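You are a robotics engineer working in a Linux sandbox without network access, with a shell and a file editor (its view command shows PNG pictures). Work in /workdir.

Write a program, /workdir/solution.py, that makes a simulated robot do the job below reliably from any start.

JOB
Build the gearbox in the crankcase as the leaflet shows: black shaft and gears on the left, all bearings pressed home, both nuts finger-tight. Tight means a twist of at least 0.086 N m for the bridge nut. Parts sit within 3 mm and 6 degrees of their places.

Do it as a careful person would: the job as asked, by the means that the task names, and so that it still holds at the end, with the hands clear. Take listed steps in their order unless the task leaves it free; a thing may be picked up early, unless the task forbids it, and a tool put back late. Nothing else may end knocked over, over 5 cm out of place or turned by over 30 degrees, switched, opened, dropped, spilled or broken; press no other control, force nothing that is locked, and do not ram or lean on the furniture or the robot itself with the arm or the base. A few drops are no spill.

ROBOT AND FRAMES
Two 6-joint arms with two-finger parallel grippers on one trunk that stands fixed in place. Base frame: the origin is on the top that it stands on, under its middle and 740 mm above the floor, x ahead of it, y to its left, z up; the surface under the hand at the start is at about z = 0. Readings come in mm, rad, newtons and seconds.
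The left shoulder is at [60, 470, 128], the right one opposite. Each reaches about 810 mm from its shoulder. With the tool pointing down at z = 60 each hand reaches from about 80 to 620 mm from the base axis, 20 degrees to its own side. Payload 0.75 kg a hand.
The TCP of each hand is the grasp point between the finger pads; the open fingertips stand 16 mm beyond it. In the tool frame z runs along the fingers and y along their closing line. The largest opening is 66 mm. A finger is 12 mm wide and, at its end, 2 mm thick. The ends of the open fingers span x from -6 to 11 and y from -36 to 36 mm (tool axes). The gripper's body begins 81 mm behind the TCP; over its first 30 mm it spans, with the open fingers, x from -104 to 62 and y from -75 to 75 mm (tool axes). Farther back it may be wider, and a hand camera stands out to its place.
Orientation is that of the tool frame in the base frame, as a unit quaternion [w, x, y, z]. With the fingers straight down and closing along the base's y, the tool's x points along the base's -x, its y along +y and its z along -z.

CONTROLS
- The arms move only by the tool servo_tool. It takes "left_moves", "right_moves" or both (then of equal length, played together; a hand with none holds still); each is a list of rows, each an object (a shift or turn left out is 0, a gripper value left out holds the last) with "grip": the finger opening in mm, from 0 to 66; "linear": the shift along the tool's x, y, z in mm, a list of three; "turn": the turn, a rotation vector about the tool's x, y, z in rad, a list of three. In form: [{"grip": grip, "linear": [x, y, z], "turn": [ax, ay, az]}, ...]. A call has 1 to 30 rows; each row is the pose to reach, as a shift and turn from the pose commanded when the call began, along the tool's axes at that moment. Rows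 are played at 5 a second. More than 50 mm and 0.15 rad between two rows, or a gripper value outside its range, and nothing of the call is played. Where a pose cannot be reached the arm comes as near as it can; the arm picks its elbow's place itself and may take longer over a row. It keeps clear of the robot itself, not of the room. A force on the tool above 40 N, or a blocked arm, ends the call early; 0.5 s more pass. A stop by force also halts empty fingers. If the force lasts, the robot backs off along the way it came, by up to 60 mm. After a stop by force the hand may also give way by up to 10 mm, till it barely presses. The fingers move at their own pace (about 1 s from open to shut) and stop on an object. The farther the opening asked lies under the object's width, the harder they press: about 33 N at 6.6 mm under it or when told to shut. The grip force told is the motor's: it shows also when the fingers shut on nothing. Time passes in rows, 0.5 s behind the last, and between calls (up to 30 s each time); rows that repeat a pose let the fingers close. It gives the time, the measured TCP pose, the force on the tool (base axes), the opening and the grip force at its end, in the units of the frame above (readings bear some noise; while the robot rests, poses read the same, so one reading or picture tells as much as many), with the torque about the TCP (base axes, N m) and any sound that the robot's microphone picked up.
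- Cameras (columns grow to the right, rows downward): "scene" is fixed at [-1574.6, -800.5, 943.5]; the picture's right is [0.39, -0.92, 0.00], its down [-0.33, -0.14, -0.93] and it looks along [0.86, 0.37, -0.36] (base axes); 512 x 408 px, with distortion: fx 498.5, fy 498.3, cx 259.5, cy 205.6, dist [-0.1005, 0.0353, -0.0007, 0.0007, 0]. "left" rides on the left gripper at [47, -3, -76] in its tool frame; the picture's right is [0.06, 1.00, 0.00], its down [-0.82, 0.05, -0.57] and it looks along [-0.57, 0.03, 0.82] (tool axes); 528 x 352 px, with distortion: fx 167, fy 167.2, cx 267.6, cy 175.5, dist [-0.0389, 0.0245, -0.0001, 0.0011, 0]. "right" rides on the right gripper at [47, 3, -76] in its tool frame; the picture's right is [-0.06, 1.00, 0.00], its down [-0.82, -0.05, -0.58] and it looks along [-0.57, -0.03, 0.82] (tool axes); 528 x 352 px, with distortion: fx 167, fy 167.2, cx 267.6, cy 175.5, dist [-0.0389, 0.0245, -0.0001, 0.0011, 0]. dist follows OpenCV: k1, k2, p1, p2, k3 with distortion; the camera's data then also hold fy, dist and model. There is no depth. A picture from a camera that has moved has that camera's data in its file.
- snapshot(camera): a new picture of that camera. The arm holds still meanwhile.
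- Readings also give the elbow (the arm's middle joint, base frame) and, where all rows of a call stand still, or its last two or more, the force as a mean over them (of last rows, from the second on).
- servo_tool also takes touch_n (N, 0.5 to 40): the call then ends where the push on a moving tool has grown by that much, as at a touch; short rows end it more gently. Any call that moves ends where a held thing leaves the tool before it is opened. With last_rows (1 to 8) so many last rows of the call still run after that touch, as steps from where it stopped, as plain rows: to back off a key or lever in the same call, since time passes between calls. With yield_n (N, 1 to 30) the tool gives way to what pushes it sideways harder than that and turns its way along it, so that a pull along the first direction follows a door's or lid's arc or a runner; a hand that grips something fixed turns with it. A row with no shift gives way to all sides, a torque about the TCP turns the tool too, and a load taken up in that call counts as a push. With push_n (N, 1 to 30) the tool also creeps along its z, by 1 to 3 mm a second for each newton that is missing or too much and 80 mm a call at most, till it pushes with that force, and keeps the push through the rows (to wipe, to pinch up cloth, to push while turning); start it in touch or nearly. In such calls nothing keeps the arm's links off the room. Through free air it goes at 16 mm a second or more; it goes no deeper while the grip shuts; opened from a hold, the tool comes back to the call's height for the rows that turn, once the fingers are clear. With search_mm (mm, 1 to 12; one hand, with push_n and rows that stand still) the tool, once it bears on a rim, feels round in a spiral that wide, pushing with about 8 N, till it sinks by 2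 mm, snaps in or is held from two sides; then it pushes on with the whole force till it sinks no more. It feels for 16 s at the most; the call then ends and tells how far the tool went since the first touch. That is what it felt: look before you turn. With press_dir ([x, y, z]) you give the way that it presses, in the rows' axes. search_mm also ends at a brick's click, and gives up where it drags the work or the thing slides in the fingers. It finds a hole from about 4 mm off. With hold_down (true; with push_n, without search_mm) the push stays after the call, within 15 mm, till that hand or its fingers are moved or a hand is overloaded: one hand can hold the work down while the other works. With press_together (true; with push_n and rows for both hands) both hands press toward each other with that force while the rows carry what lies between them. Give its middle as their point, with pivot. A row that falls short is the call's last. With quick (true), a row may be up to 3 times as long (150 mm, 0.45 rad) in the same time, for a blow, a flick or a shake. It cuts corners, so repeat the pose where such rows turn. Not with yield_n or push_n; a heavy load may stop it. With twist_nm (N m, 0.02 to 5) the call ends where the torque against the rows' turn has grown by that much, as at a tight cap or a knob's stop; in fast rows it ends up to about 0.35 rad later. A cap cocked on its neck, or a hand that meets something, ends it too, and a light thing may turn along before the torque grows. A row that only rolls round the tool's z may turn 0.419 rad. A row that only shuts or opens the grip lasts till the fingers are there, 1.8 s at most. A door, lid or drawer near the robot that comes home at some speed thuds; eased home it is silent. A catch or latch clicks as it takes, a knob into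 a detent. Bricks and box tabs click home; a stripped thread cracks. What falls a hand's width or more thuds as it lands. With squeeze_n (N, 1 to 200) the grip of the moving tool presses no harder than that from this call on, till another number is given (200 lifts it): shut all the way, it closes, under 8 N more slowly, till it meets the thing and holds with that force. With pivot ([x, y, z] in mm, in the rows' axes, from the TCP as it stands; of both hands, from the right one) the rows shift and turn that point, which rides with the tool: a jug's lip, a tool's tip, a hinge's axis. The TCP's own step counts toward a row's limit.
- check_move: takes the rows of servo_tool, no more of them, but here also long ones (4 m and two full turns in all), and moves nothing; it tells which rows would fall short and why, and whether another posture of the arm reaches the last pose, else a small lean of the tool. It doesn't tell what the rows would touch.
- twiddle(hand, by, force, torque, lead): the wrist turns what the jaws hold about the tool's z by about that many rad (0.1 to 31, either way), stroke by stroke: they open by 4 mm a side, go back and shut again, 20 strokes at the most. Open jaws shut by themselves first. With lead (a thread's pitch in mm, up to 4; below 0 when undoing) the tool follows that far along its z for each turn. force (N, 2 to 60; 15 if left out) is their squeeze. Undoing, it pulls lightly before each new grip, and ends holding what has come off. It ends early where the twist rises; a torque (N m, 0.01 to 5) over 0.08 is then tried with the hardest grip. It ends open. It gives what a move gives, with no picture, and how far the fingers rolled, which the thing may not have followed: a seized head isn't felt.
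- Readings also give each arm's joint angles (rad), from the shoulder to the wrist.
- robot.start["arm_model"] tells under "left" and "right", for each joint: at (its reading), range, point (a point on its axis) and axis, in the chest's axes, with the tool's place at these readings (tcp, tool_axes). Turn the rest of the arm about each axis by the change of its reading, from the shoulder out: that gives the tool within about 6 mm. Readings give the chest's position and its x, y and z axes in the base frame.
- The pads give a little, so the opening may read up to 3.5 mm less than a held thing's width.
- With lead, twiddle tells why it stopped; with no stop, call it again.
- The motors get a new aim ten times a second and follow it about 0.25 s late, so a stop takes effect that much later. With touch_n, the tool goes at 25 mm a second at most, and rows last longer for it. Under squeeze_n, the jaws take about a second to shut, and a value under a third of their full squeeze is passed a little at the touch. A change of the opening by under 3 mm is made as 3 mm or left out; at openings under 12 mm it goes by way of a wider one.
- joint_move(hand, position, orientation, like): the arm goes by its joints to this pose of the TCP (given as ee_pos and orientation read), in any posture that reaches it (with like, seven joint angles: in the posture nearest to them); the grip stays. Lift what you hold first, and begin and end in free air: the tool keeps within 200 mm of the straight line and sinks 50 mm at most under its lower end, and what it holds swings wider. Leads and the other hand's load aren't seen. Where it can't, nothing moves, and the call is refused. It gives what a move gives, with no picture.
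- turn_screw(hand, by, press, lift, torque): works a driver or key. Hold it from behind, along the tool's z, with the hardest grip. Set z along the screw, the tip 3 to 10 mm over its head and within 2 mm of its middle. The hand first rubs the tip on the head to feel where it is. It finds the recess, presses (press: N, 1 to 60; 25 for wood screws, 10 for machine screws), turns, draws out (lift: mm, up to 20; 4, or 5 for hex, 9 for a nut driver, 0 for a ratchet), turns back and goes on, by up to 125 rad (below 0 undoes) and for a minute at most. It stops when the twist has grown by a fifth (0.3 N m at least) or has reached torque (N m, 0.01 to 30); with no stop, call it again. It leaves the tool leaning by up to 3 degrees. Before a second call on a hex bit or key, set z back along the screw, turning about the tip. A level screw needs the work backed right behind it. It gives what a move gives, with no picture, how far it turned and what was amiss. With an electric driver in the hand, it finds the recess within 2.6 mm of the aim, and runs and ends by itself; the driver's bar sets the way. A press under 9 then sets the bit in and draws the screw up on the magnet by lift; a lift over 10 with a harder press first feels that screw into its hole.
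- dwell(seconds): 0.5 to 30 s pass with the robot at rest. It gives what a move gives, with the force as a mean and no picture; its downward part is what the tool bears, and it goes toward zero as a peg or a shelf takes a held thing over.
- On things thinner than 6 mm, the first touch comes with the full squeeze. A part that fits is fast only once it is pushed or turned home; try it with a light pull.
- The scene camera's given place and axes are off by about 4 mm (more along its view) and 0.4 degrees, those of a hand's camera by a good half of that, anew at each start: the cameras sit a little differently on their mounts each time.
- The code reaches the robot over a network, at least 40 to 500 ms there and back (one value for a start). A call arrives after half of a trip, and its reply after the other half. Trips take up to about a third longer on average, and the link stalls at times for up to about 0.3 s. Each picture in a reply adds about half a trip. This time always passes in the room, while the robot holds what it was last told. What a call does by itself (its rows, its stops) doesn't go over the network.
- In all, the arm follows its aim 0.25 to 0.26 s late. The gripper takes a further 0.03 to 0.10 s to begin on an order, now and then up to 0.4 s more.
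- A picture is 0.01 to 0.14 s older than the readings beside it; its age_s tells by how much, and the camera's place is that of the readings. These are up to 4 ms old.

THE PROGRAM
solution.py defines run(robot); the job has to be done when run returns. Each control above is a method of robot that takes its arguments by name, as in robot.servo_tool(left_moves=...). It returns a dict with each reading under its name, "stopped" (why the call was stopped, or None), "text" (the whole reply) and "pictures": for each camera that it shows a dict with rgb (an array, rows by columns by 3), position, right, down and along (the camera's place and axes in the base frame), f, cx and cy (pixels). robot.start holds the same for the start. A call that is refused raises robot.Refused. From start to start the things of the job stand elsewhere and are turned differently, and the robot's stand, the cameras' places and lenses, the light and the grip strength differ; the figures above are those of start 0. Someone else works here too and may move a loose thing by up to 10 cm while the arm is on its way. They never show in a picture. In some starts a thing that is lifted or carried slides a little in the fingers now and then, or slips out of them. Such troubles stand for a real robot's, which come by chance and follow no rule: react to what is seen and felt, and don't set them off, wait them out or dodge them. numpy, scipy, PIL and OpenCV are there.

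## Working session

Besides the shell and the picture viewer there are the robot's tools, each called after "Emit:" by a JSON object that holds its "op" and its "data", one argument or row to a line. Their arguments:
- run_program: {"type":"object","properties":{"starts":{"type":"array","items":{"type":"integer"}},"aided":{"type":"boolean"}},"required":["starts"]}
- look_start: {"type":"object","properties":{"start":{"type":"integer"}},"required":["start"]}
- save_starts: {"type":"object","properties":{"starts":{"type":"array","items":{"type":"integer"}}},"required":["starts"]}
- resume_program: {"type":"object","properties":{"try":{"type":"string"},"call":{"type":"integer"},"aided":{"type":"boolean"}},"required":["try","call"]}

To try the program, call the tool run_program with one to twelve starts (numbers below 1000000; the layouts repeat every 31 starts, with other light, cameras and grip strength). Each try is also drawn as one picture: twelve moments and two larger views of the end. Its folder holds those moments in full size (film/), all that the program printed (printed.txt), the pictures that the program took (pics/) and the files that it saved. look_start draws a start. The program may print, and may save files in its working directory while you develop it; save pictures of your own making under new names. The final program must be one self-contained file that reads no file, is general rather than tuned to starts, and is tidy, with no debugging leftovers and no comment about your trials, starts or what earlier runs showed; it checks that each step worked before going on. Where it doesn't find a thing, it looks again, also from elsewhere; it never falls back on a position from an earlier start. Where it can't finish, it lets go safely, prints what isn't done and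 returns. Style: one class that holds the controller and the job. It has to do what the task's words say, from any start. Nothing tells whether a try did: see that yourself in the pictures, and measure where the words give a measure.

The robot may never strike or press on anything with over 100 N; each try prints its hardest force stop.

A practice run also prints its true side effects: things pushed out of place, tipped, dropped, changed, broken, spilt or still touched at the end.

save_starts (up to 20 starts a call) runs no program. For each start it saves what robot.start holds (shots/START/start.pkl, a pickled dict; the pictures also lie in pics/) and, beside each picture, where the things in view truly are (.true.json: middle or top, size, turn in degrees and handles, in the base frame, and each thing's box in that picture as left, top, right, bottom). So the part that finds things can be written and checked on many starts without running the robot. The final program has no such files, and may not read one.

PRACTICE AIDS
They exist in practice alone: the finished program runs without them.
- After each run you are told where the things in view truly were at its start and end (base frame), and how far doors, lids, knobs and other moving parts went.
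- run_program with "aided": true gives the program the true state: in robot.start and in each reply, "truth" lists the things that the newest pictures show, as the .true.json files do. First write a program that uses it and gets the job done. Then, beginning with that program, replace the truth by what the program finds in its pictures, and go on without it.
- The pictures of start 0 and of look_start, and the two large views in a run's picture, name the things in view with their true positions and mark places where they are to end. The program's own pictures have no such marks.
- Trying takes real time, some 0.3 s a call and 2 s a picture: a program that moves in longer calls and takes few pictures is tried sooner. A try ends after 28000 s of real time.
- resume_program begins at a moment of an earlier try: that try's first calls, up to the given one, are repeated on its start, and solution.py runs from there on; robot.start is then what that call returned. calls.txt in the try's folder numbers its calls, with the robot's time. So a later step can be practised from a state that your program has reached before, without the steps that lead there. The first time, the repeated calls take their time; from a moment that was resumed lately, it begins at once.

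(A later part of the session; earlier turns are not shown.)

Emit:
{"op": "run_program", "data": {
  "starts": [20,21,22,23,24,25,26,27,28,29,30],
  "aided": false
}}

```text
start 20: the program ran to its end; ended at 4404 s after 1150 calls; force stops 0; side effects: none; picture: runs/061_start20/film.png
truly, at the start (base frame, mm): main shaft middle [498.0, 227.0, 11.0], turned -96.0 degrees; output shaft middle [405.0, 161.0, 56.0], turned -94.0 degrees; white ringed silver gear middle [35.0, -185.0, 6.0], turned 107.0 degrees; red ringed black gear middle [204.0, 102.0, 6.0], turned 116.0 degrees; red ringed silver gear middle [326.0, -249.0, 6.0], turned -174.0 degrees; yellow ringed black gear middle [173.0, 310.0, 6.0], turned 136.0 degrees; yellow ringed silver gear middle [137.0, -122.0, 6.0], turned 68.0 degrees; blue ringed black gear middle [147.0, 24.0, 6.0], turned 142.0 degrees; blue ringed silver gear middle [126.0, -322.0, 6.0], turned 178.0 degrees; brass spacer middle [349.0, 318.0, 4.0], turned -110.0 degrees; brass spacer middle [202.0, 385.0, 4.0], turned 119.0 degrees; bearing bridge middle [407.0, -164.0, 5.0], turned 98.0 degrees; front sprocket middle [408.0, -494.0, 6.0], turned -10.0 degrees; large bearing middle [319.0, 126.0, 5.0], turned -177.0 degrees; large bearing middle [198.0, 202.0, 5.0], turned -69.0 degrees; small bearing middle [254.0, 254.0, 4.0], turned -86.0 degrees
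truly, at the end (base frame, mm): main shaft middle [499.0, 227.0, 11.0], turned -96.0 degrees; output shaft middle [276.0, -71.0, 80.0], turned -110.0 degrees; white ringed silver gear middle [35.0, -185.0, 6.0], turned 107.0 degrees; red ringed black gear middle [204.0, 102.0, 6.0], turned 116.0 degrees; red ringed silver gear middle [326.0, -249.0, 6.0], turned -174.0 degrees; yellow ringed black gear middle [173.0, 310.0, 6.0], turned 136.0 degrees; yellow ringed silver gear middle [137.0, -122.0, 6.0], turned 68.0 degrees; blue ringed black gear middle [147.0, 24.0, 6.0], turned 142.0 degrees; blue ringed silver gear middle [126.0, -322.0, 6.0], turned 178.0 degrees; brass spacer middle [349.0, 318.0, 4.0], turned -110.0 degrees; bearing bridge middle [407.0, -164.0, 5.0], turned 98.0 degrees; front sprocket middle [408.0, -494.0, 6.0], turned -10.0 degrees; large bearing middle [276.0, -29.0, 35.0], turned 80.0 degrees; large bearing middle [276.0, -71.0, 35.0], turned -143.0 degrees; small bearing middle [254.0, 254.0, 4.0], turned -86.0 degrees; bridge nut middle [451.0, -378.0, 5.0], turned 136.0 degrees
Trouble: the fingers could not get round the main shaft.
Trouble: the fingers could not get round the main shaft.
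Trouble: the fingers could not get round the main shaft.
Trouble: the main shaft is not where it was.
Trouble: the main shaft is not where it was.
Trouble: the main shaft is not where it was.
Trouble: the main shaft is not where it was.
Trouble: the main shaft is not where it was.
Trouble: the main shaft is not where it was.
Trouble: the main shaft was not found.
Not fitted: main shaft, white gear, red silver gear, red black gear, yellow silver gear, yellow black gear, blue silver gear, blue black gear, spacer, spacer, bridge, small bearing, small bearing, nut, nut, sprocket.

start 21: the program ran to its end; ended at 1367 s after 811 calls; force stops 0; side effects: none; picture: runs/061_start21/film.png
truly, at the start (base frame, mm): main shaft middle [397.0, 317.0, 42.0], turned -132.0 degrees; output shaft middle [421.0, 167.0, 56.0], turned -90.0 degrees; white ringed silver gear middle [71.0, -244.0, 6.0], turned 6.0 degrees; red ringed black gear middle [147.0, 191.0, 6.0], turned -63.0 degrees; red ringed silver gear middle [175.0, -37.0, 6.0], turned 148.0 degrees; yellow ringed black gear middle [281.0, 539.0, 6.0], turned 8.0 degrees; yellow ringed silver gear middle [280.0, -90.0, 6.0], turned 57.0 degrees; blue ringed black gear middle [160.0, 124.0, 6.0], turned 166.0 degrees; blue ringed silver gear middle [166.0, -296.0, 6.0], turned 142.0 degrees; brass spacer middle [338.0, 500.0, 4.0], turned 25.0 degrees; brass spacer middle [476.0, 423.0, 4.0], turned -96.0 degrees; bearing bridge middle [453.0, -257.0, 5.0], turned 122.0 degrees; front sprocket middle [421.0, -43.0, 6.0], turned 55.0 degrees; large bearing middle [227.0, 202.0, 5.0], turned -103.0 degrees; large bearing middle [248.0, 273.0, 5.0], turned -106.0 degrees; small bearing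 middle [360.0, 375.0, 4.0], turned 61.0 degrees
truly, at the end (base frame, mm): main shaft middle [276.0, 71.0, 73.0], turned -178.0 degrees; output shaft middle [276.0, 29.0, 80.0], turned -59.0 degrees; white ringed silver gear middle [276.0, 29.0, 49.0], turned -163.0 degrees; red ringed silver gear middle [276.0, 29.0, 61.0], turned 86.0 degrees; bearing bridge middle [276.0, 50.0, 105.0], turned 90.0 degrees; front sprocket middle [276.0, 30.0, 118.0], turned 58.0 degrees; bridge nut middle [276.0, 132.0, 115.0], turned -159.0 degrees; small bearing middle [276.0, 70.0, 108.0], turned -39.0 degrees; bridge nut middle [276.0, -32.0, 115.0], turned 147.0 degrees; shaft board middle [419.0, 207.0, 8.0], turned -92.0 degrees; box of nitrile gloves middle [656.0, -480.0, 33.0], turned -95.0 degrees
Trouble: the white gear slipped in the fingers.
The gearbox is built.

start 22: the program ran to its end; ended at 10239 s after 3650 calls; force stops 0; side effects: none; picture: runs/061_start22/film.png
truly, at the start (base frame, mm): main shaft middle [366.0, 205.0, 42.0], turned 96.0 degrees; output shaft middle [454.0, 159.0, 56.0], turned -88.0 degrees; white ringed silver gear middle [219.0, -270.0, 6.0], turned -81.0 degrees; red ringed silver gear middle [315.0, -259.0, 6.0], turned -120.0 degrees; yellow ringed black gear middle [252.0, 300.0, 6.0], turned -174.0 degrees; yellow ringed silver gear middle [54.0, -111.0, 6.0], turned -22.0 degrees; bearing bridge middle [422.0, -221.0, 5.0], turned -75.0 degrees; front sprocket middle [320.0, -438.0, 6.0], turned -83.0 degrees; large bearing middle [394.0, 95.0, 5.0], turned -89.0 degrees; large bearing middle [270.0, 213.0, 5.0], turned 133.0 degrees; small bearing middle [313.0, 146.0, 4.0], turned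 24.0 degrees; bridge nut middle [302.0, -368.0, 5.0], turned -174.0 degrees; small bearing middle [322.0, 404.0, 4.0], turned -57.0 degrees; bridge nut middle [173.0, -445.0, 5.0], turned -4.0 degrees; shaft board middle [453.0, 194.0, 8.0], turned -88.0 degrees; box of nitrile gloves middle [656.0, -580.0, 33.0], turned -95.0 degrees
truly, at the end (base frame, mm): main shaft middle [276.0, -29.0, 73.0], turned 47.0 degrees; output shaft middle [276.0, -71.0, 80.0], turned -90.0 degrees; white ringed silver gear middle [276.0, -71.0, 49.0], turned -38.0 degrees; red ringed black gear middle [276.0, -29.0, 61.0], turned -163.0 degrees; red ringed silver gear middle [276.0, -71.0, 61.0], turned -120.0 degrees; yellow ringed black gear middle [276.0, -29.0, 73.0], turned 156.0 degrees; yellow ringed silver gear middle [276.0, -71.0, 73.0], turned 66.0 degrees; blue ringed black gear middle [276.0, -29.0, 85.0], turned -18.0 degrees; blue ringed silver gear middle [276.0, -71.0, 85.0], turned -100.0 degrees; bearing bridge middle [276.0, -50.0, 105.0], turned -90.0 degrees; front sprocket middle [320.0, -438.0, 6.0], turned -83.0 degrees; large bearing middle [276.0, -29.0, 35.0], turned -132.0 degrees; small bearing middle [276.0, -29.0, 108.0], turned -7.0 degrees; bridge nut middle [276.0, -132.0, 115.0], turned 149.0 degrees; small bearing middle [276.0, -71.0, 108.0], turned 3.0 degrees; bridge nut middle [173.0, -445.0, 5.0], turned -4.0 degrees
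Trouble: the large bearing has stuck on its way in.
Trouble: the large bearing could not be picked up.
Trouble: the fingers could not get round the nut.
Trouble: the nut was not found.
Trouble: the fingers could not get round the nut.
Trouble: the fingers could not get round the nut.
Trouble: the fingers could not get round the nut.
Trouble: the fingers could not get round the nut.
Trouble: the fingers could not get round the nut.
Not fitted: nut, sprocket.

start 23: the program ran to its end; ended at 1623 s after 1048 calls; force stops 0; side effects: none; picture: runs/061_start23/film.png
truly, at the start (base frame, mm): main shaft middle [494.0, 244.0, 42.0], turned 45.0 degrees; output shaft middle [366.0, 214.0, 56.0], turned -86.0 degrees; white ringed silver gear middle [106.0, -303.0, 6.0], turned 54.0 degrees; red ringed black gear middle [118.0, 137.0, 6.0], turned -102.0 degrees; red ringed silver gear middle [242.0, -243.0, 6.0], turned -172.0 degrees; yellow ringed black gear middle [87.0, 324.0, 6.0], turned -129.0 degrees; yellow ringed silver gear middle [58.0, -127.0, 6.0], turned -177.0 degrees; blue ringed silver gear middle [242.0, -337.0, 6.0], turned 129.0 degrees; brass spacer middle [260.0, 145.0, 4.0], turned -32.0 degrees; brass spacer middle [332.0, 381.0, 4.0], turned 82.0 degrees; bearing bridge middle [344.0, -201.0, 5.0], turned -78.0 degrees; front sprocket middle [359.0, -396.0, 6.0], turned 99.0 degrees; large bearing middle [330.0, 150.0, 5.0], turned -73.0 degrees; large bearing middle [212.0, 269.0, 5.0], turned -164.0 degrees; small bearing middle [388.0, 407.0, 4.0], turned 154.0 degrees; bridge nut middle [321.0, -325.0, 5.0], turned 134.0 degrees
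truly, at the end (base frame, mm): main shaft middle [226.0, 20.0, 73.0], turned -11.0 degrees; output shaft middle [265.0, -76.0, 57.0], turned -158.0 degrees; white ringed silver gear middle [250.0, -50.0, 61.0], turned -146.0 degrees; red ringed silver gear middle [256.0, -61.0, 59.0], turned -143.0 degrees; yellow ringed silver gear middle [262.0, -71.0, 57.0], turned -64.0 degrees; blue ringed black gear middle [226.0, 21.0, 85.0], turned -138.0 degrees; blue ringed silver gear middle [268.0, -82.0, 56.0], turned -149.0 degrees; brass spacer middle [278.0, -95.0, 56.0], turned 33.0 degrees; bearing bridge middle [226.0, 0.0, 105.0], turned -90.0 degrees; front sprocket middle [227.0, -21.0, 118.0], turned -175.0 degrees; large bearing middle [226.0, -21.0, 35.0], turned -148.0 degrees; small bearing middle [226.0, -21.0, 108.0], turned 79.0 degrees; small bearing middle [226.0, 21.0, 108.0], turned 74.0 degrees; bridge nut middle [226.0, 82.0, 115.0], turned -161.0 degrees; shaft board middle [363.0, 249.0, 8.0], turned -87.0 degrees; box of nitrile gloves middle [606.0, -530.0, 33.0], turned -95.0 degrees
Trouble: the yellow silver gear is not where it was.
Trouble: the bridge does not go in.
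The gearbox is built.

start 24: the program ran to its end; ended at 898 s after 598 calls; force stops 0; side effects: none; picture: runs/061_start24/film.png
truly, at the start (base frame, mm): main shaft middle [427.0, 407.0, 42.0], turned -46.0 degrees; output shaft middle [374.0, 212.0, 56.0], turned -121.0 degrees; white ringed silver gear middle [126.0, -203.0, 6.0], turned -78.0 degrees; red ringed black gear middle [245.0, 399.0, 6.0], turned 115.0 degrees; red ringed silver gear middle [381.0, -101.0, 6.0], turned 88.0 degrees; yellow ringed black gear middle [214.0, 464.0, 6.0], turned 82.0 degrees; yellow ringed silver gear middle [137.0, -48.0, 6.0], turned -20.0 degrees; blue ringed black gear middle [219.0, 273.0, 6.0], turned 173.0 degrees; blue ringed silver gear middle [266.0, -162.0, 6.0], turned -168.0 degrees; brass spacer middle [214.0, 190.0, 4.0], turned -63.0 degrees; brass spacer middle [376.0, 458.0, 4.0], turned 150.0 degrees; bearing bridge middle [458.0, -43.0, 5.0], turned 93.0 degrees; front sprocket middle [211.0, -390.0, 6.0], turned -21.0 degrees; large bearing middle [282.0, 204.0, 5.0], turned -110.0 degrees; large bearing middle [296.0, 306.0, 5.0], turned 110.0 degrees; small bearing middle [358.0, 351.0, 4.0], turned 70.0 degrees
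truly, at the end (base frame, mm): main shaft middle [276.0, 70.0, 73.0], turned -102.0 degrees; white ringed silver gear middle [276.0, 29.0, 49.0], turned -74.0 degrees; red ringed silver gear middle [276.0, 30.0, 61.0], turned 73.0 degrees; yellow ringed silver gear middle [276.0, 29.0, 73.0], turned -21.0 degrees; blue ringed black gear middle [276.0, 71.0, 85.0], turned 177.0 degrees; blue ringed silver gear middle [276.0, 29.0, 85.0], turned -150.0 degrees; brass spacer middle [276.0, 70.0, 95.0], turned -47.0 degrees; bearing bridge middle [116.0, 153.0, 5.0], turned 101.0 degrees; front sprocket middle [211.0, -390.0, 6.0], turned -21.0 degrees; bridge nut middle [378.0, -189.0, 5.0], turned 24.0 degrees; bridge nut middle [440.0, -387.0, 5.0], turned -176.0 degrees; shaft board middle [392.0, 244.0, 8.0], turned -122.0 degrees; box of nitrile gloves middle [656.0, -480.0, 33.0], turned -95.0 degrees; leaflet middle [603.0, 3.0, 133.0], turned -91.0 degrees
Trouble: the red silver gear slipped in the fingers.
Trouble: row 14 steps farther than a row can; nothing moved.
Trouble: row 14 steps farther than a row can; nothing moved.
Trouble: row 14 steps farther than a row can; nothing moved.
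Trouble: row 14 steps farther than a row can; nothing moved.
Trouble: row 14 steps farther than a row can; nothing moved.
Trouble: row 14 steps farther than a row can; nothing moved.
Trouble: row 14 steps farther than a row can; nothing moved.
Trouble: row 14 steps farther than a row can; nothing moved.
Trouble: row 14 steps farther than a row can; nothing moved.
Trouble: row 14 steps farther than a row can; nothing moved.
Trouble: row 14 steps farther than a row can; nothing moved.
Trouble: row 14 steps farther than a row can; nothing moved.
Trouble: row 20 steps farther than a row can; nothing moved.
Trouble: row 1 steps farther than a row can; nothing moved.
Trouble: row 1 steps farther than a row can; nothing moved.
Trouble: row 1 steps farther than a row can; nothing moved.
Trouble: row 1 steps farther than a row can; nothing moved.
Trouble: row 1 steps farther than a row can; nothing moved.
Trouble: row 1 steps farther than a row can; nothing moved.
Trouble: row 1 steps farther than a row can; nothing moved.
Trouble: row 1 steps farther than a row can; nothing moved.
Trouble: row 1 steps farther than a row can; nothing moved.
Trouble: row 1 steps farther than a row can; nothing moved.
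Trouble: row 1 steps farther than a row can; nothing moved.
Not fitted: bridge, small bearing, small bearing, nut, nut, sprocket.

start 25: the program ran to its end; ended at 1418 s after 839 calls; force stops 0; side effects: none; picture: runs/061_start25/film.png
truly, at the start (base frame, mm): main shaft middle [348.0, 201.0, 42.0], turned -21.0 degrees; output shaft middle [417.0, 116.0, 56.0], turned -84.0 degrees; white ringed silver gear middle [287.0, -345.0, 6.0], turned -68.0 degrees; red ringed black gear middle [108.0, 191.0, 6.0], turned -56.0 degrees; red ringed silver gear middle [309.0, -229.0, 6.0], turned -154.0 degrees; yellow ringed black gear middle [96.0, 329.0, 6.0], turned 100.0 degrees; yellow ringed silver gear middle [133.0, -180.0, 6.0], turned -14.0 degrees; blue ringed silver gear middle [21.0, -326.0, 6.0], turned -8.0 degrees; brass spacer middle [485.0, 320.0, 4.0], turned 85.0 degrees; bearing bridge middle [402.0, -250.0, 5.0], turned -94.0 degrees; front sprocket middle [489.0, -404.0, 6.0], turned -133.0 degrees; large bearing middle [235.0, 86.0, 5.0], turned -93.0 degrees; large bearing middle [170.0, 165.0, 5.0], turned -6.0 degrees; small bearing middle [411.0, 268.0, 4.0], turned -98.0 degrees; bridge nut middle [314.0, -437.0, 5.0], turned 157.0 degrees; small bearing middle [380.0, 327.0, 4.0], turned 59.0 degrees
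truly, at the end (base frame, mm): main shaft middle [276.0, -29.0, 73.0], turned -74.0 degrees; output shaft middle [276.0, -71.0, 80.0], turned -119.0 degrees; white ringed silver gear middle [276.0, -71.0, 49.0], turned -22.0 degrees; red ringed silver gear middle [276.0, -71.0, 61.0], turned -149.0 degrees; yellow ringed silver gear middle [276.0, -71.0, 73.0], turned 4.0 degrees; blue ringed black gear middle [276.0, -29.0, 85.0], turned 174.0 degrees; blue ringed silver gear middle [276.0, -70.0, 85.0], turned 101.0 degrees; bearing bridge middle [276.0, -50.0, 105.0], turned -90.0 degrees; front sprocket middle [276.0, -71.0, 118.0], turned -63.0 degrees; small bearing middle [276.0, -29.0, 108.0], turned -97.0 degrees; bridge nut middle [276.0, -132.0, 115.0], turned -169.0 degrees; small bearing middle [276.0, -70.0, 108.0], turned 135.0 degrees; bridge nut middle [276.0, 32.0, 115.0], turned 77.0 degrees; shaft board middle [413.0, 151.0, 8.0], turned -84.0 degrees; box of nitrile gloves middle [656.0, -580.0, 33.0], turned -95.0 degrees
The gearbox is built.

start 26: the program ran to its end; ended at 3201 s after 811 calls; force stops 0; side effects: none; picture: runs/061_start26/film.png
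truly, at the start (base frame, mm): main shaft middle [498.0, 204.0, 12.0], turned 63.0 degrees; output shaft middle [406.0, 135.0, 56.0], turned -90.0 degrees; white ringed silver gear middle [198.0, -299.0, 6.0], turned -11.0 degrees; red ringed black gear middle [214.0, 223.0, 6.0], turned 133.0 degrees; red ringed silver gear middle [299.0, -203.0, 6.0], turned -141.0 degrees; yellow ringed black gear middle [140.0, 308.0, 6.0], turned -54.0 degrees; yellow ringed silver gear middle [178.0, -195.0, 6.0], turned -30.0 degrees; blue ringed black gear middle [130.0, 122.0, 6.0], turned 71.0 degrees; blue ringed silver gear middle [72.0, -272.0, 6.0], turned -47.0 degrees; brass spacer middle [516.0, 353.0, 4.0], turned -26.0 degrees; bearing bridge middle [449.0, -406.0, 5.0], turned 135.0 degrees; front sprocket middle [152.0, 18.0, 6.0], turned 134.0 degrees; large bearing middle [324.0, 126.0, 5.0], turned 168.0 degrees; large bearing middle [311.0, 200.0, 5.0], turned -108.0 degrees; small bearing middle [317.0, 268.0, 4.0], turned -83.0 degrees; bridge nut middle [343.0, -298.0, 5.0], turned -175.0 degrees
truly, at the end (base frame, mm): main shaft middle [498.0, 204.0, 12.0], turned 64.0 degrees; output shaft middle [276.0, -70.0, 80.0], turned -105.0 degrees; white ringed silver gear middle [198.0, -299.0, 6.0], turned -11.0 degrees; red ringed silver gear middle [299.0, -203.0, 6.0], turned -141.0 degrees; yellow ringed black gear middle [140.0, 308.0, 6.0], turned -54.0 degrees; yellow ringed silver gear middle [178.0, -195.0, 6.0], turned -30.0 degrees; blue ringed silver gear middle [72.0, -272.0, 6.0], turned -47.0 degrees; brass spacer middle [528.0, 237.0, 4.0], turned 110.0 degrees; bearing bridge middle [449.0, -406.0, 5.0], turned 135.0 degrees; front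 sprocket middle [152.0, 18.0, 6.0], turned 134.0 degrees; large bearing middle [276.0, -29.0, 35.0], turned 80.0 degrees; large bearing middle [276.0, -71.0, 35.0], turned -77.0 degrees; small bearing middle [317.0, 268.0, 4.0], turned -83.0 degrees; bridge nut middle [343.0, -298.0, 5.0], turned -175.0 degrees; small bearing middle [224.0, 300.0, 4.0], turned -150.0 degrees; bridge nut middle [256.0, -387.0, 5.0], turned -50.0 degrees
Trouble: the main shaft is not where it was.
Trouble: the main shaft could not be picked up.
Trouble: the main shaft could not be picked up.
Trouble: the main shaft is not where it was.
Trouble: the main shaft was not found.
Trouble: the main shaft is not where it was.
Trouble: the main shaft is not where it was.
Trouble: the main shaft could not be picked up.
Not fitted: main shaft, white gear, red silver gear, red black gear, yellow silver gear, yellow black gear, blue silver gear, blue black gear, spacer, spacer, bridge, small bearing, small bearing, nut, nut, sprocket.

start 27: the program ran to its end; ended at 1595 s after 924 calls; force stops 0; side effects: none; picture: runs/061_start27/film.png
truly, at the start (base frame, mm): main shaft middle [399.0, 255.0, 42.0], turned 105.0 degrees; output shaft middle [457.0, 154.0, 56.0], turned -89.0 degrees; white ringed silver gear middle [242.0, -222.0, 6.0], turned -92.0 degrees; red ringed black gear middle [211.0, 280.0, 6.0], turned -100.0 degrees; red ringed silver gear middle [330.0, -133.0, 6.0], turned -124.0 degrees; yellow ringed black gear middle [129.0, 315.0, 6.0], turned 23.0 degrees; yellow ringed silver gear middle [231.0, -142.0, 6.0], turned -163.0 degrees; blue ringed black gear middle [125.0, 154.0, 6.0], turned -116.0 degrees; blue ringed silver gear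 middle [84.0, -274.0, 6.0], turned 60.0 degrees; brass spacer middle [415.0, -28.0, 4.0], turned -13.0 degrees; brass spacer middle [463.0, 378.0, 4.0], turned -170.0 degrees; bearing bridge middle [449.0, -211.0, 5.0], turned 97.0 degrees; front sprocket middle [360.0, -233.0, 6.0], turned -100.0 degrees; large bearing middle [263.0, 205.0, 5.0], turned 61.0 degrees; large bearing middle [382.0, 311.0, 5.0], turned 5.0 degrees; small bearing middle [275.0, 279.0, 4.0], turned -39.0 degrees
truly, at the end (base frame, mm): main shaft middle [276.0, 71.0, 73.0], turned 47.0 degrees; output shaft middle [276.0, 29.0, 80.0], turned -110.0 degrees; white ringed silver gear middle [276.0, 29.0, 49.0], turned -106.0 degrees; red ringed silver gear middle [276.0, 29.0, 61.0], turned -113.0 degrees; yellow ringed silver gear middle [276.0, 29.0, 73.0], turned -165.0 degrees; blue ringed black gear middle [276.0, 71.0, 85.0], turned -157.0 degrees; blue ringed silver gear middle [276.0, 29.0, 85.0], turned -179.0 degrees; bearing bridge middle [276.0, 50.0, 105.0], turned 90.0 degrees; front sprocket middle [276.0, 30.0, 118.0], turned -174.0 degrees; small bearing middle [276.0, 70.0, 108.0], turned -71.0 degrees; bridge nut middle [276.0, -32.0, 115.0], turned -72.0 degrees; shaft board middle [455.0, 190.0, 8.0], turned -91.0 degrees; box of nitrile gloves middle [656.0, -480.0, 33.0], turned -95.0 degrees
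Trouble: the large bearing is not where it was.
Trouble: the sprocket slipped in the fingers.
Trouble: the sprocket slipped in the fingers.
The gearbox is built.

start 28: the program ran to its end; ended at 1434 s after 874 calls; force stops 0; side effects: none; picture: runs/061_start28/film.png
truly, at the start (base frame, mm): main shaft middle [415.0, 320.0, 42.0], turned 12.0 degrees; output shaft middle [434.0, 160.0, 56.0], turned -106.0 degrees; white ringed silver gear middle [334.0, -230.0, 6.0], turned -102.0 degrees; red ringed black gear middle [279.0, 221.0, 6.0], turned 61.0 degrees; red ringed silver gear middle [345.0, -113.0, 6.0], turned -163.0 degrees; yellow ringed black gear middle [187.0, 209.0, 6.0], turned 155.0 degrees; yellow ringed silver gear middle [191.0, -104.0, 6.0], turned 56.0 degrees; blue ringed silver gear middle [38.0, -124.0, 6.0], turned 73.0 degrees; brass spacer middle [349.0, 327.0, 4.0], turned -140.0 degrees; bearing bridge middle [442.0, -94.0, 5.0], turned -104.0 degrees; front sprocket middle [559.0, -269.0, 6.0], turned 175.0 degrees; large bearing middle [366.0, 222.0, 5.0], turned -70.0 degrees; large bearing middle [284.0, 281.0, 5.0], turned -163.0 degrees; small bearing middle [218.0, 278.0, 4.0], turned -147.0 degrees; bridge nut middle [263.0, -165.0, 5.0], turned -43.0 degrees; small bearing middle [476.0, 404.0, 4.0], turned -98.0 degrees
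truly, at the end (base frame, mm): main shaft middle [276.0, 71.0, 73.0], turned -49.0 degrees; output shaft middle [276.0, 29.0, 80.0], turned -129.0 degrees; white ringed silver gear middle [276.0, 29.0, 49.0], turned -87.0 degrees; red ringed silver gear middle [276.0, 29.0, 61.0], turned 174.0 degrees; yellow ringed silver gear middle [276.0, 29.0, 73.0], turned 45.0 degrees; blue ringed black gear middle [276.0, 70.0, 85.0], turned -70.0 degrees; bearing bridge middle [276.0, 50.0, 105.0], turned -90.0 degrees; front sprocket middle [275.0, 29.0, 118.0], turned 168.0 degrees; small bearing middle [276.0, 71.0, 108.0], turned 140.0 degrees; bridge nut middle [276.0, -32.0, 115.0], turned -30.0 degrees; shaft board middle [443.0, 196.0, 8.0], turned -107.0 degrees; box of nitrile gloves middle [656.0, -480.0, 33.0], turned -95.0 degrees
Trouble: the white gear slipped in the fingers.
Trouble: the spacer is not where it was.
The gearbox is built.

start 29: the program ran to its end; ended at 1965 s after 1020 calls; force stops 0; side effects: none; picture: runs/061_start29/film.png
truly, at the start (base frame, mm): main shaft middle [349.0, 200.0, 42.0], turned -52.0 degrees; output shaft middle [442.0, 203.0, 56.0], turned -72.0 degrees; white ringed silver gear middle [136.0, -95.0, 6.0], turned -73.0 degrees; red ringed black gear middle [172.0, 266.0, 6.0], turned 169.0 degrees; red ringed silver gear middle [329.0, -116.0, 6.0], turned -130.0 degrees; yellow ringed black gear middle [216.0, 393.0, 6.0], turned 116.0 degrees; yellow ringed silver gear middle [222.0, -100.0, 6.0], turned 164.0 degrees; blue ringed black gear middle [129.0, 21.0, 6.0], turned -110.0 degrees; blue ringed silver gear middle [50.0, -235.0, 6.0], turned -160.0 degrees; brass spacer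 middle [180.0, 495.0, 4.0], turned 63.0 degrees; bearing bridge middle [460.0, -365.0, 5.0], turned -58.0 degrees; front sprocket middle [454.0, -109.0, 6.0], turned -115.0 degrees; large bearing middle [268.0, 182.0, 5.0], turned 29.0 degrees; large bearing middle [297.0, 260.0, 5.0], turned -156.0 degrees; small bearing middle [239.0, 283.0, 4.0], turned 62.0 degrees; bridge nut middle [218.0, -324.0, 5.0], turned -130.0 degrees
truly, at the end (base frame, mm): main shaft middle [276.0, 71.0, 73.0], turned -44.0 degrees; output shaft middle [276.0, 29.0, 80.0], turned -80.0 degrees; white ringed silver gear middle [276.0, 29.0, 49.0], turned -79.0 degrees; bearing bridge middle [276.0, 50.0, 105.0], turned 90.0 degrees; front sprocket middle [276.0, 29.0, 118.0], turned -84.0 degrees; small bearing middle [276.0, 70.0, 108.0], turned 1.0 degrees; bridge nut middle [276.0, -32.0, 115.0], turned -76.0 degrees; shaft board middle [430.0, 237.0, 8.0], turned -73.0 degrees; box of nitrile gloves middle [656.0, -480.0, 33.0], turned -95.0 degrees
Trouble: the red silver gear is not where it was.
Trouble: the blue silver gear slipped in the fingers.
Trouble: the bridge slipped in the fingers.
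The gearbox is built.

start 30: the program ran to its end; ended at 1631 s after 831 calls; force stops 0; side effects: none; picture: runs/061_start30/film.png
truly, at the start (base frame, mm): main shaft middle [456.0, 234.0, 11.0], turned -174.0 degrees; white ringed silver gear middle [250.0, -263.0, 6.0], turned -90.0 degrees; red ringed black gear middle [108.0, 129.0, 6.0], turned 17.0 degrees; red ringed silver gear middle [465.0, -79.0, 6.0], turned -18.0 degrees; yellow ringed black gear middle [300.0, 326.0, 6.0], turned 1.0 degrees; yellow ringed silver gear middle [124.0, -152.0, 6.0], turned -125.0 degrees; blue ringed black gear middle [234.0, 146.0, 6.0], turned -108.0 degrees; blue ringed silver gear middle [150.0, -261.0, 6.0], turned -145.0 degrees; brass spacer middle [134.0, 331.0, 4.0], turned 41.0 degrees; bearing bridge middle [408.0, -298.0, 5.0], turned -46.0 degrees; front sprocket middle [130.0, -48.0, 6.0], turned 0.0 degrees; large bearing middle [342.0, 146.0, 5.0], turned 72.0 degrees; large bearing middle [292.0, 233.0, 5.0], turned 157.0 degrees; small bearing middle [417.0, 361.0, 4.0], turned -107.0 degrees; bridge nut middle [173.0, -363.0, 5.0], turned -104.0 degrees; small bearing middle [296.0, 454.0, 4.0], turned 68.0 degrees
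truly, at the end (base frame, mm): main shaft middle [276.0, 21.0, 73.0], turned -103.0 degrees; white ringed silver gear middle [276.0, -21.0, 49.0], turned -42.0 degrees; red ringed silver gear middle [276.0, -21.0, 61.0], turned -4.0 degrees; yellow ringed silver gear middle [276.0, -21.0, 73.0], turned -141.0 degrees; blue ringed silver gear middle [276.0, -21.0, 85.0], turned -120.0 degrees; bearing bridge middle [276.0, 0.0, 105.0], turned 90.0 degrees; front sprocket middle [276.0, -20.0, 118.0], turned 59.0 degrees; small bearing middle [276.0, 21.0, 108.0], turned -108.0 degrees; bridge nut middle [276.0, 82.0, 115.0], turned 57.0 degrees; bridge nut middle [276.0, -82.0, 115.0], turned -32.0 degrees; shaft board middle [409.0, 254.0, 8.0], turned -92.0 degrees; box of nitrile gloves middle [656.0, -530.0, 33.0], turned -95.0 degrees
Trouble: the nut is not where it was.
The gearbox is built.
```

```bash
cd /workdir; ls runs/061_start23 runs/061_start23/film; ls runs/061_start23/pics | wc -l; ls runs/061_start23/pics | head -8; head -c 1500 runs/061_start23/calls.txt; du -sh runs/061*; df -h /workdir | tail -1
```

```text
runs/061_start23:
calls.txt
film
film.png
pics
printed.txt
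solution.py

runs/061_start23/film:
00_0s.png
01_44s.png
02_109s.png
03_163s.png
04_262s.png
05_411s.png
06_565s.png
07_868s.png
08_1016s.png
09_1187s.png
10_1460s.png
11_1623s.png
342
000_left.json
000_left.png
000_right.json
000_right.png
000_scene.json
000_scene.png
005_left.json
005_left.png
1 1.8 s servo_tool
2 3.8 s servo_tool
3 7.8 s servo_tool
4 7.9 s snapshot
5 10.1 s servo_tool
6 10.2 s snapshot
7 14.8 s servo_tool
8 14.9 s snapshot
9 20.4 s servo_tool
10 20.5 s snapshot
11 24.6 s servo_tool
12 24.6 s snapshot
13 30.8 s servo_tool
14 30.9 s snapshot
15 36.4 s servo_tool
16 38.6 s servo_tool
17 38.8 s snapshot
18 44.4 s servo_tool
19 48.0 s servo_tool
20 48.1 s snapshot
21 51.2 s servo_tool
22 51.2 s snapshot
23 56.0 s servo_tool
24 56.1 s snapshot
25 60.6 s servo_tool
26 60.6 s snapshot
27 64.5 s servo_tool
28 64.5 s snapshot
29 69.7 s servo_tool
30 69.7 s snapshot
31 73.9 s servo_tool
32 73.9 s snapshot
33 79.4 s servo_tool
34 79.5 s snapshot
35 82.4 s servo_tool
36 82.5 s snapshot
37 87.8 s servo_tool
38 91.2 s servo_tool
39 91.3 s snapshot
40 96.3 s servo_tool
41 96.3 s snapshot
42 99.3 s servo_tool
43 99.3 s snapshot
44 103.3 s servo_tool
45 103.4 s snapshot
46 109.3 s servo_tool
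47 113.3 s servo_tool
48 113.3 s snapshot
49 115.7 s servo_tool
50 115.7 s snapshot
51 120.3 s servo_tool
52 120.4 s snapshot
53 126.5 s servo_tool
54 126.5 s snapshot
55 130.9 s servo_tool
56 130.9 s snapshot
57 137.3 s servo_tool
58 137.3 s snapshot
59 143.1 s servo_tool
60 145.2 s servo_tool
61 145.3 s snapshot
62 151.1 s servo_tool
63 154.6 s servo_tool
64 154.7 s snapshot
65 157.9 s servo_tool
66 158.0 s snapshot
67 163.1 s servo_tool
68 163.2 s snapshot
69 167.8 s servo_tool
70 167.9 s snapshot
71 171.8 s servo_tool
72 171.9 s snapshot
73 177.1 s servo_tool
74 177.2 s sna118M	runs/061_start20
41M	runs/061_start21
365M	runs/061_start22
44M	runs/061_start23
34M	runs/061_start24
42M	runs/061_start25
75M	runs/061_start26
42M	runs/061_start27
45M	runs/061_start28
45M	runs/061_start29
45M	runs/061_start30
/dev/vda        252G   22G   60G  27% /
```

View /workdir/runs/061_start23/film.png

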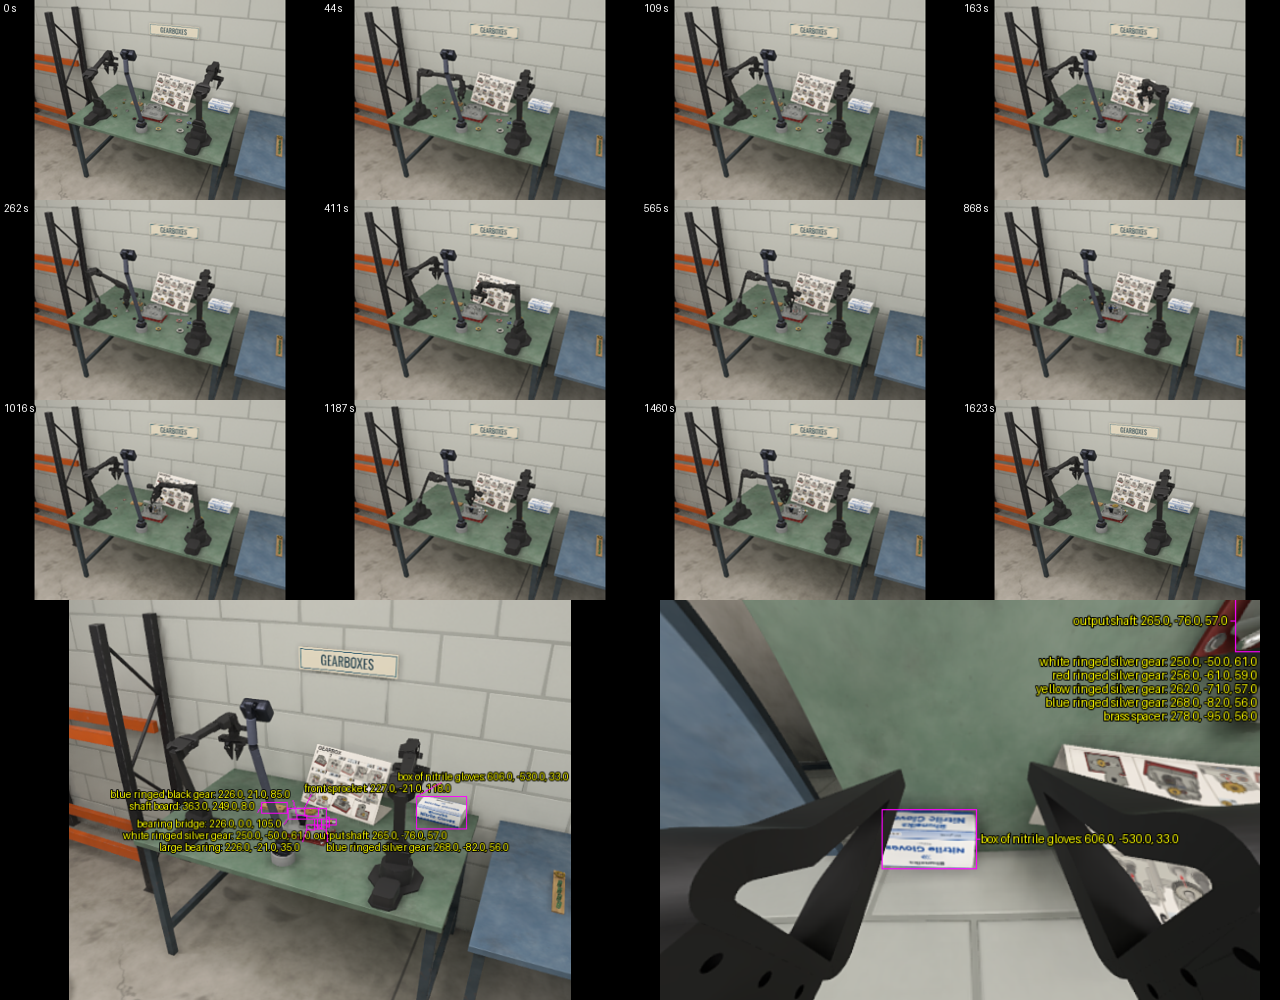

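```bash
cd /workdir; cat mont.py; cat > pm.py <<'EOF'
"""pm.py RUN lo hi [cols] [scale] : montage of the program's own pictures"""
import sys,glob,os,re,cv2,numpy as np
a=sys.argv; run,lo,hi=a[1],int(a[2]),int(a[3]); cols=int(a[4]) if len(a)>4 else 4; sc=float(a[5]) if len(a)>5 else .72; every=int(a[6]) if len(a)>6 else 1
T={int(l.split()[0]):float(l.split()[1]) for l in open(f'runs/{run}/calls.txt')}
fs=sorted((int(os.path.basename(f).split('_')[0]),f) for f in glob.glob(f'runs/{run}/pics/*.png'))
fs=[(n,f) for n,f in fs if lo<=n<=hi][::every]; ims=[]
for n,f in fs:
    im=cv2.imread(f)[::-1,::-1]; im=np.ascontiguousarray(cv2.resize(im,(int(528*sc),int(352*sc)),interpolation=cv2.INTER_AREA if sc<1 else cv2.INTER_CUBIC))
    cv2.putText(im,'%d %s t%.0f'%(n,os.path.basename(f).split('_')[1][0],T.get(n-1,0)),(3,16),0,.55,(255,0,255),2); ims.append(im)
ims+=[np.zeros_like(ims[0])]*(-len(ims)%cols)
cv2.imwrite('v/a.png',np.vstack([np.hstack(ims[i:i+cols]) for i in range(0,len(ims),cols)])); print([n for n,f in fs])
EOF
awk '$2>960 && $2<1200' runs/061_start23/calls.txt | awk '{printf "%s:%s%s ", $1,int($2),($4=="snapshot"?"S":"")}'; cat runs/061_start23/pics/005_left.json
```

```text
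import sys
from PIL import Image, ImageDraw
def mont(files,out,cols=3,scale=1.0,rot=False,crop=None,labels=None):
    ims=[Image.open(f).convert('RGB') if isinstance(f,str) else Image.fromarray(f) for f in files]
    if crop: ims=[i.crop(crop) for i in ims]
    if rot: ims=[i.rotate(180) for i in ims]
    ims=[i.resize((int(i.width*scale),int(i.height*scale)),Image.LANCZOS) for i in ims]
    w=max(i.width for i in ims);h=max(i.height for i in ims)
    W=Image.new('RGB',(w*min(cols,len(ims)),h*((len(ims)+cols-1)//cols)))
    d=ImageDraw.Draw(W)
    for k,i in enumerate(ims):
        W.paste(i,((k%cols)*w,(k//cols)*h))
        t=labels[k] if labels else (files[k].split('/')[-1][:-4] if isinstance(files[k],str) else str(k))
        d.text(((k%cols)*w+2,(k//cols)*h+2),t,fill=(255,0,255))
    W.save(out)
616:960 617:961 618:962 619:964 620:964S 621:965 622:966 623:967 624:968 625:969 626:970 627:971S 628:972 629:973 630:974 631:975 632:976 633:977 634:979 635:979S 636:980 637:981 638:982 639:983 640:984 641:985 642:987 643:987S 644:988 645:990 646:991 647:991 648:992 649:993 650:994 651:995 652:996 653:997 654:998 655:999 656:1000 657:1001 658:1002 659:1003 660:1004 661:1006 662:1006S 663:1008 664:1009 665:1010 666:1011 667:1012 668:1013 669:1014 670:1015 671:1015S 672:1017 673:1018 674:1019 675:1020 676:1021 677:1022 678:1023 679:1024 680:1024S 681:1026 682:1027 683:1028 684:1029 685:1030 686:1031 687:1032 688:1034 689:1034S 690:1035 691:1036 692:1037 693:1038 694:1039 695:1040 696:1041 697:1042 698:1043 699:1044 700:1045 701:1046 702:1047 703:1048 704:1049 705:1051 706:1051S 707:1053 708:1056 709:1056S 710:1058 711:1059 712:1061 713:1062 714:1064 715:1064S 716:1066 717:1067 718:1068 719:1069 720:1070 721:1072 722:1076 723:1076S 724:1077 725:1078 726:1079 727:1080 728:1081 729:1082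 730:1083 731:1084 732:1085 733:1086 734:1087 735:1087S 736:1089 737:1091 738:1091S 739:1097 740:1099 741:1100S 742:1101 743:1102 744:1103 745:1105 746:1106 747:1111 748:1111S 749:1112 750:1114 751:1115 752:1116 753:1117 754:1118 755:1119 756:1120 757:1121 758:1122 759:1122S 760:1124 761:1126 762:1126S 763:1130 764:1134 765:1135S 766:1136 767:1137 768:1138 769:1140 770:1141 771:1142 772:1144 773:1146 774:1146S 775:1151 776:1153 777:1153S 778:1155 779:1156 780:1157 781:1158 782:1160 783:1164 784:1164S 785:1165 786:1166 787:1167 788:1168 789:1169 790:1170 791:1171 792:1171S 793:1174 794:1175 795:1175S 796:1177 797:1177S 798:1178 799:1179 800:1181 801:1182 802:1183 803:1185 804:1186 805:1188 806:1190 807:1191 808:1191S 809:1195 810:1198 811:1198S {"position": [279.1, 103.5, 265.6], "right": [0.9987, -0.0514, 0.0083], "down": [-0.0472, -0.828, 0.5587], "along": [-0.0219, -0.5583, -0.8293], "f": 167.0, "cx": 267.6, "cy": 175.5, "fy": 167.2, "dist": [-0.0389, 0.0245, -0.0001, 0.0011, 0], "model": "radial", "age_s": 0.035}
```

```bash
cd /workdir; python3 pm.py 061_start23 585 745 4 .72
```

```text
[586, 597, 608, 611, 620, 632, 647, 656, 670, 677, 685, 693, 712, 722, 731, 740]
```

View /workdir/v/a.png

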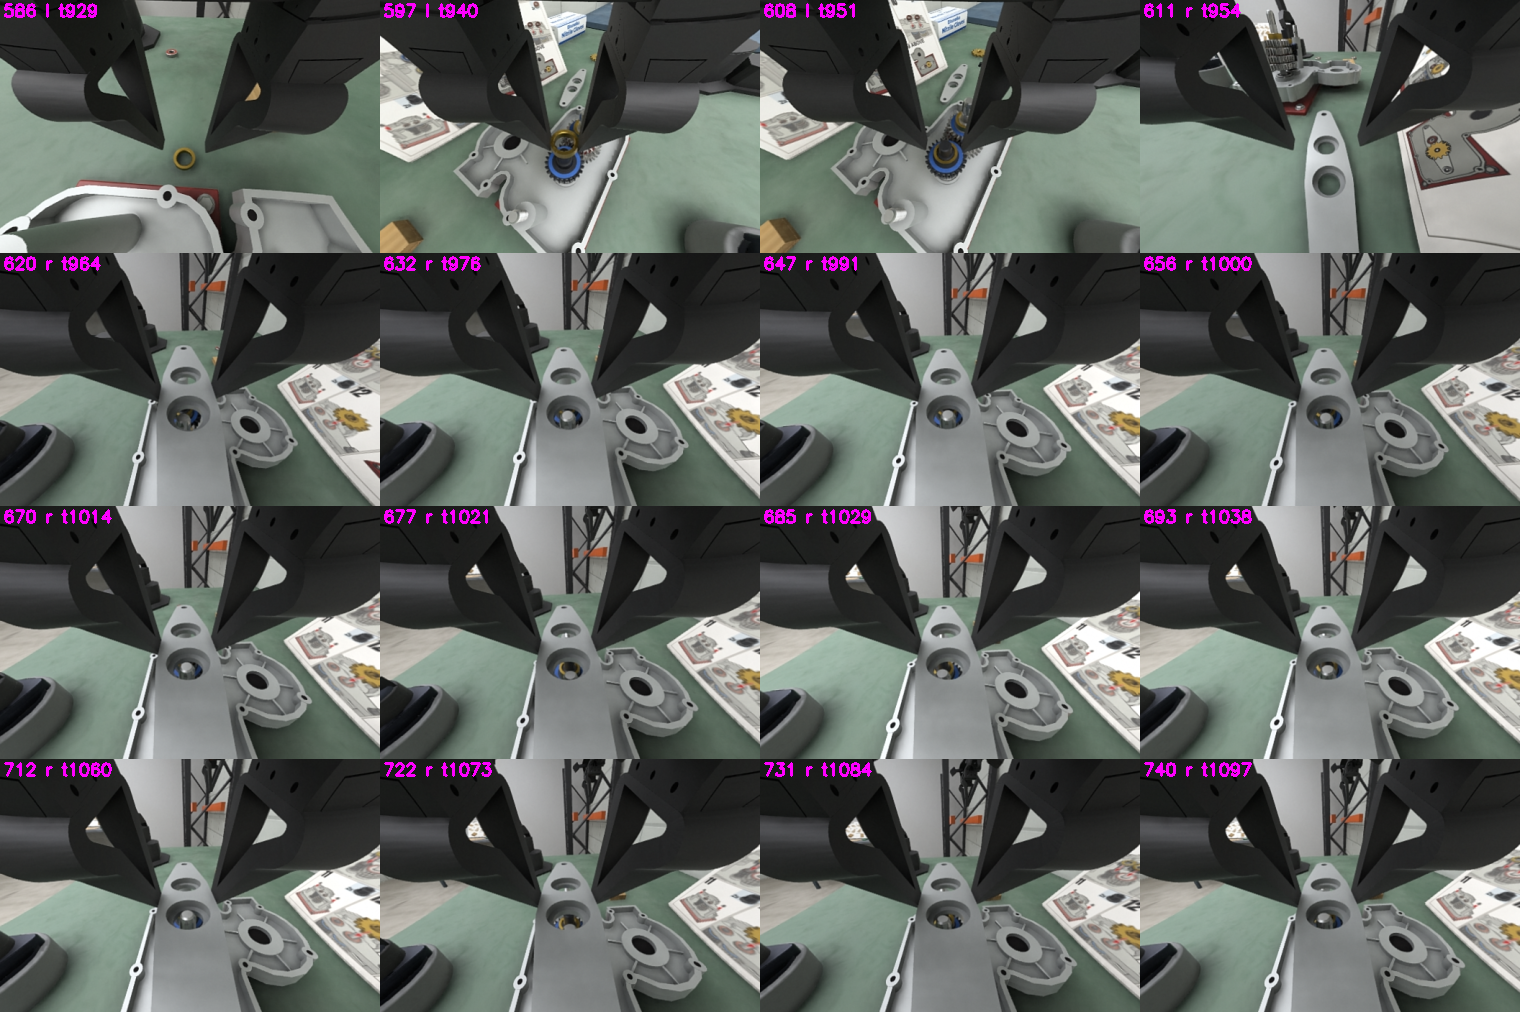

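```bash
cd /workdir; python3 pm.py 061_start23 741 900 4 .72
```

```text
[757, 760, 766, 775, 787, 790, 793, 800, 811, 815, 818, 827, 830, 837, 845, 848, 850, 862, 865, 872, 881, 883, 884, 886, 887, 890]
```

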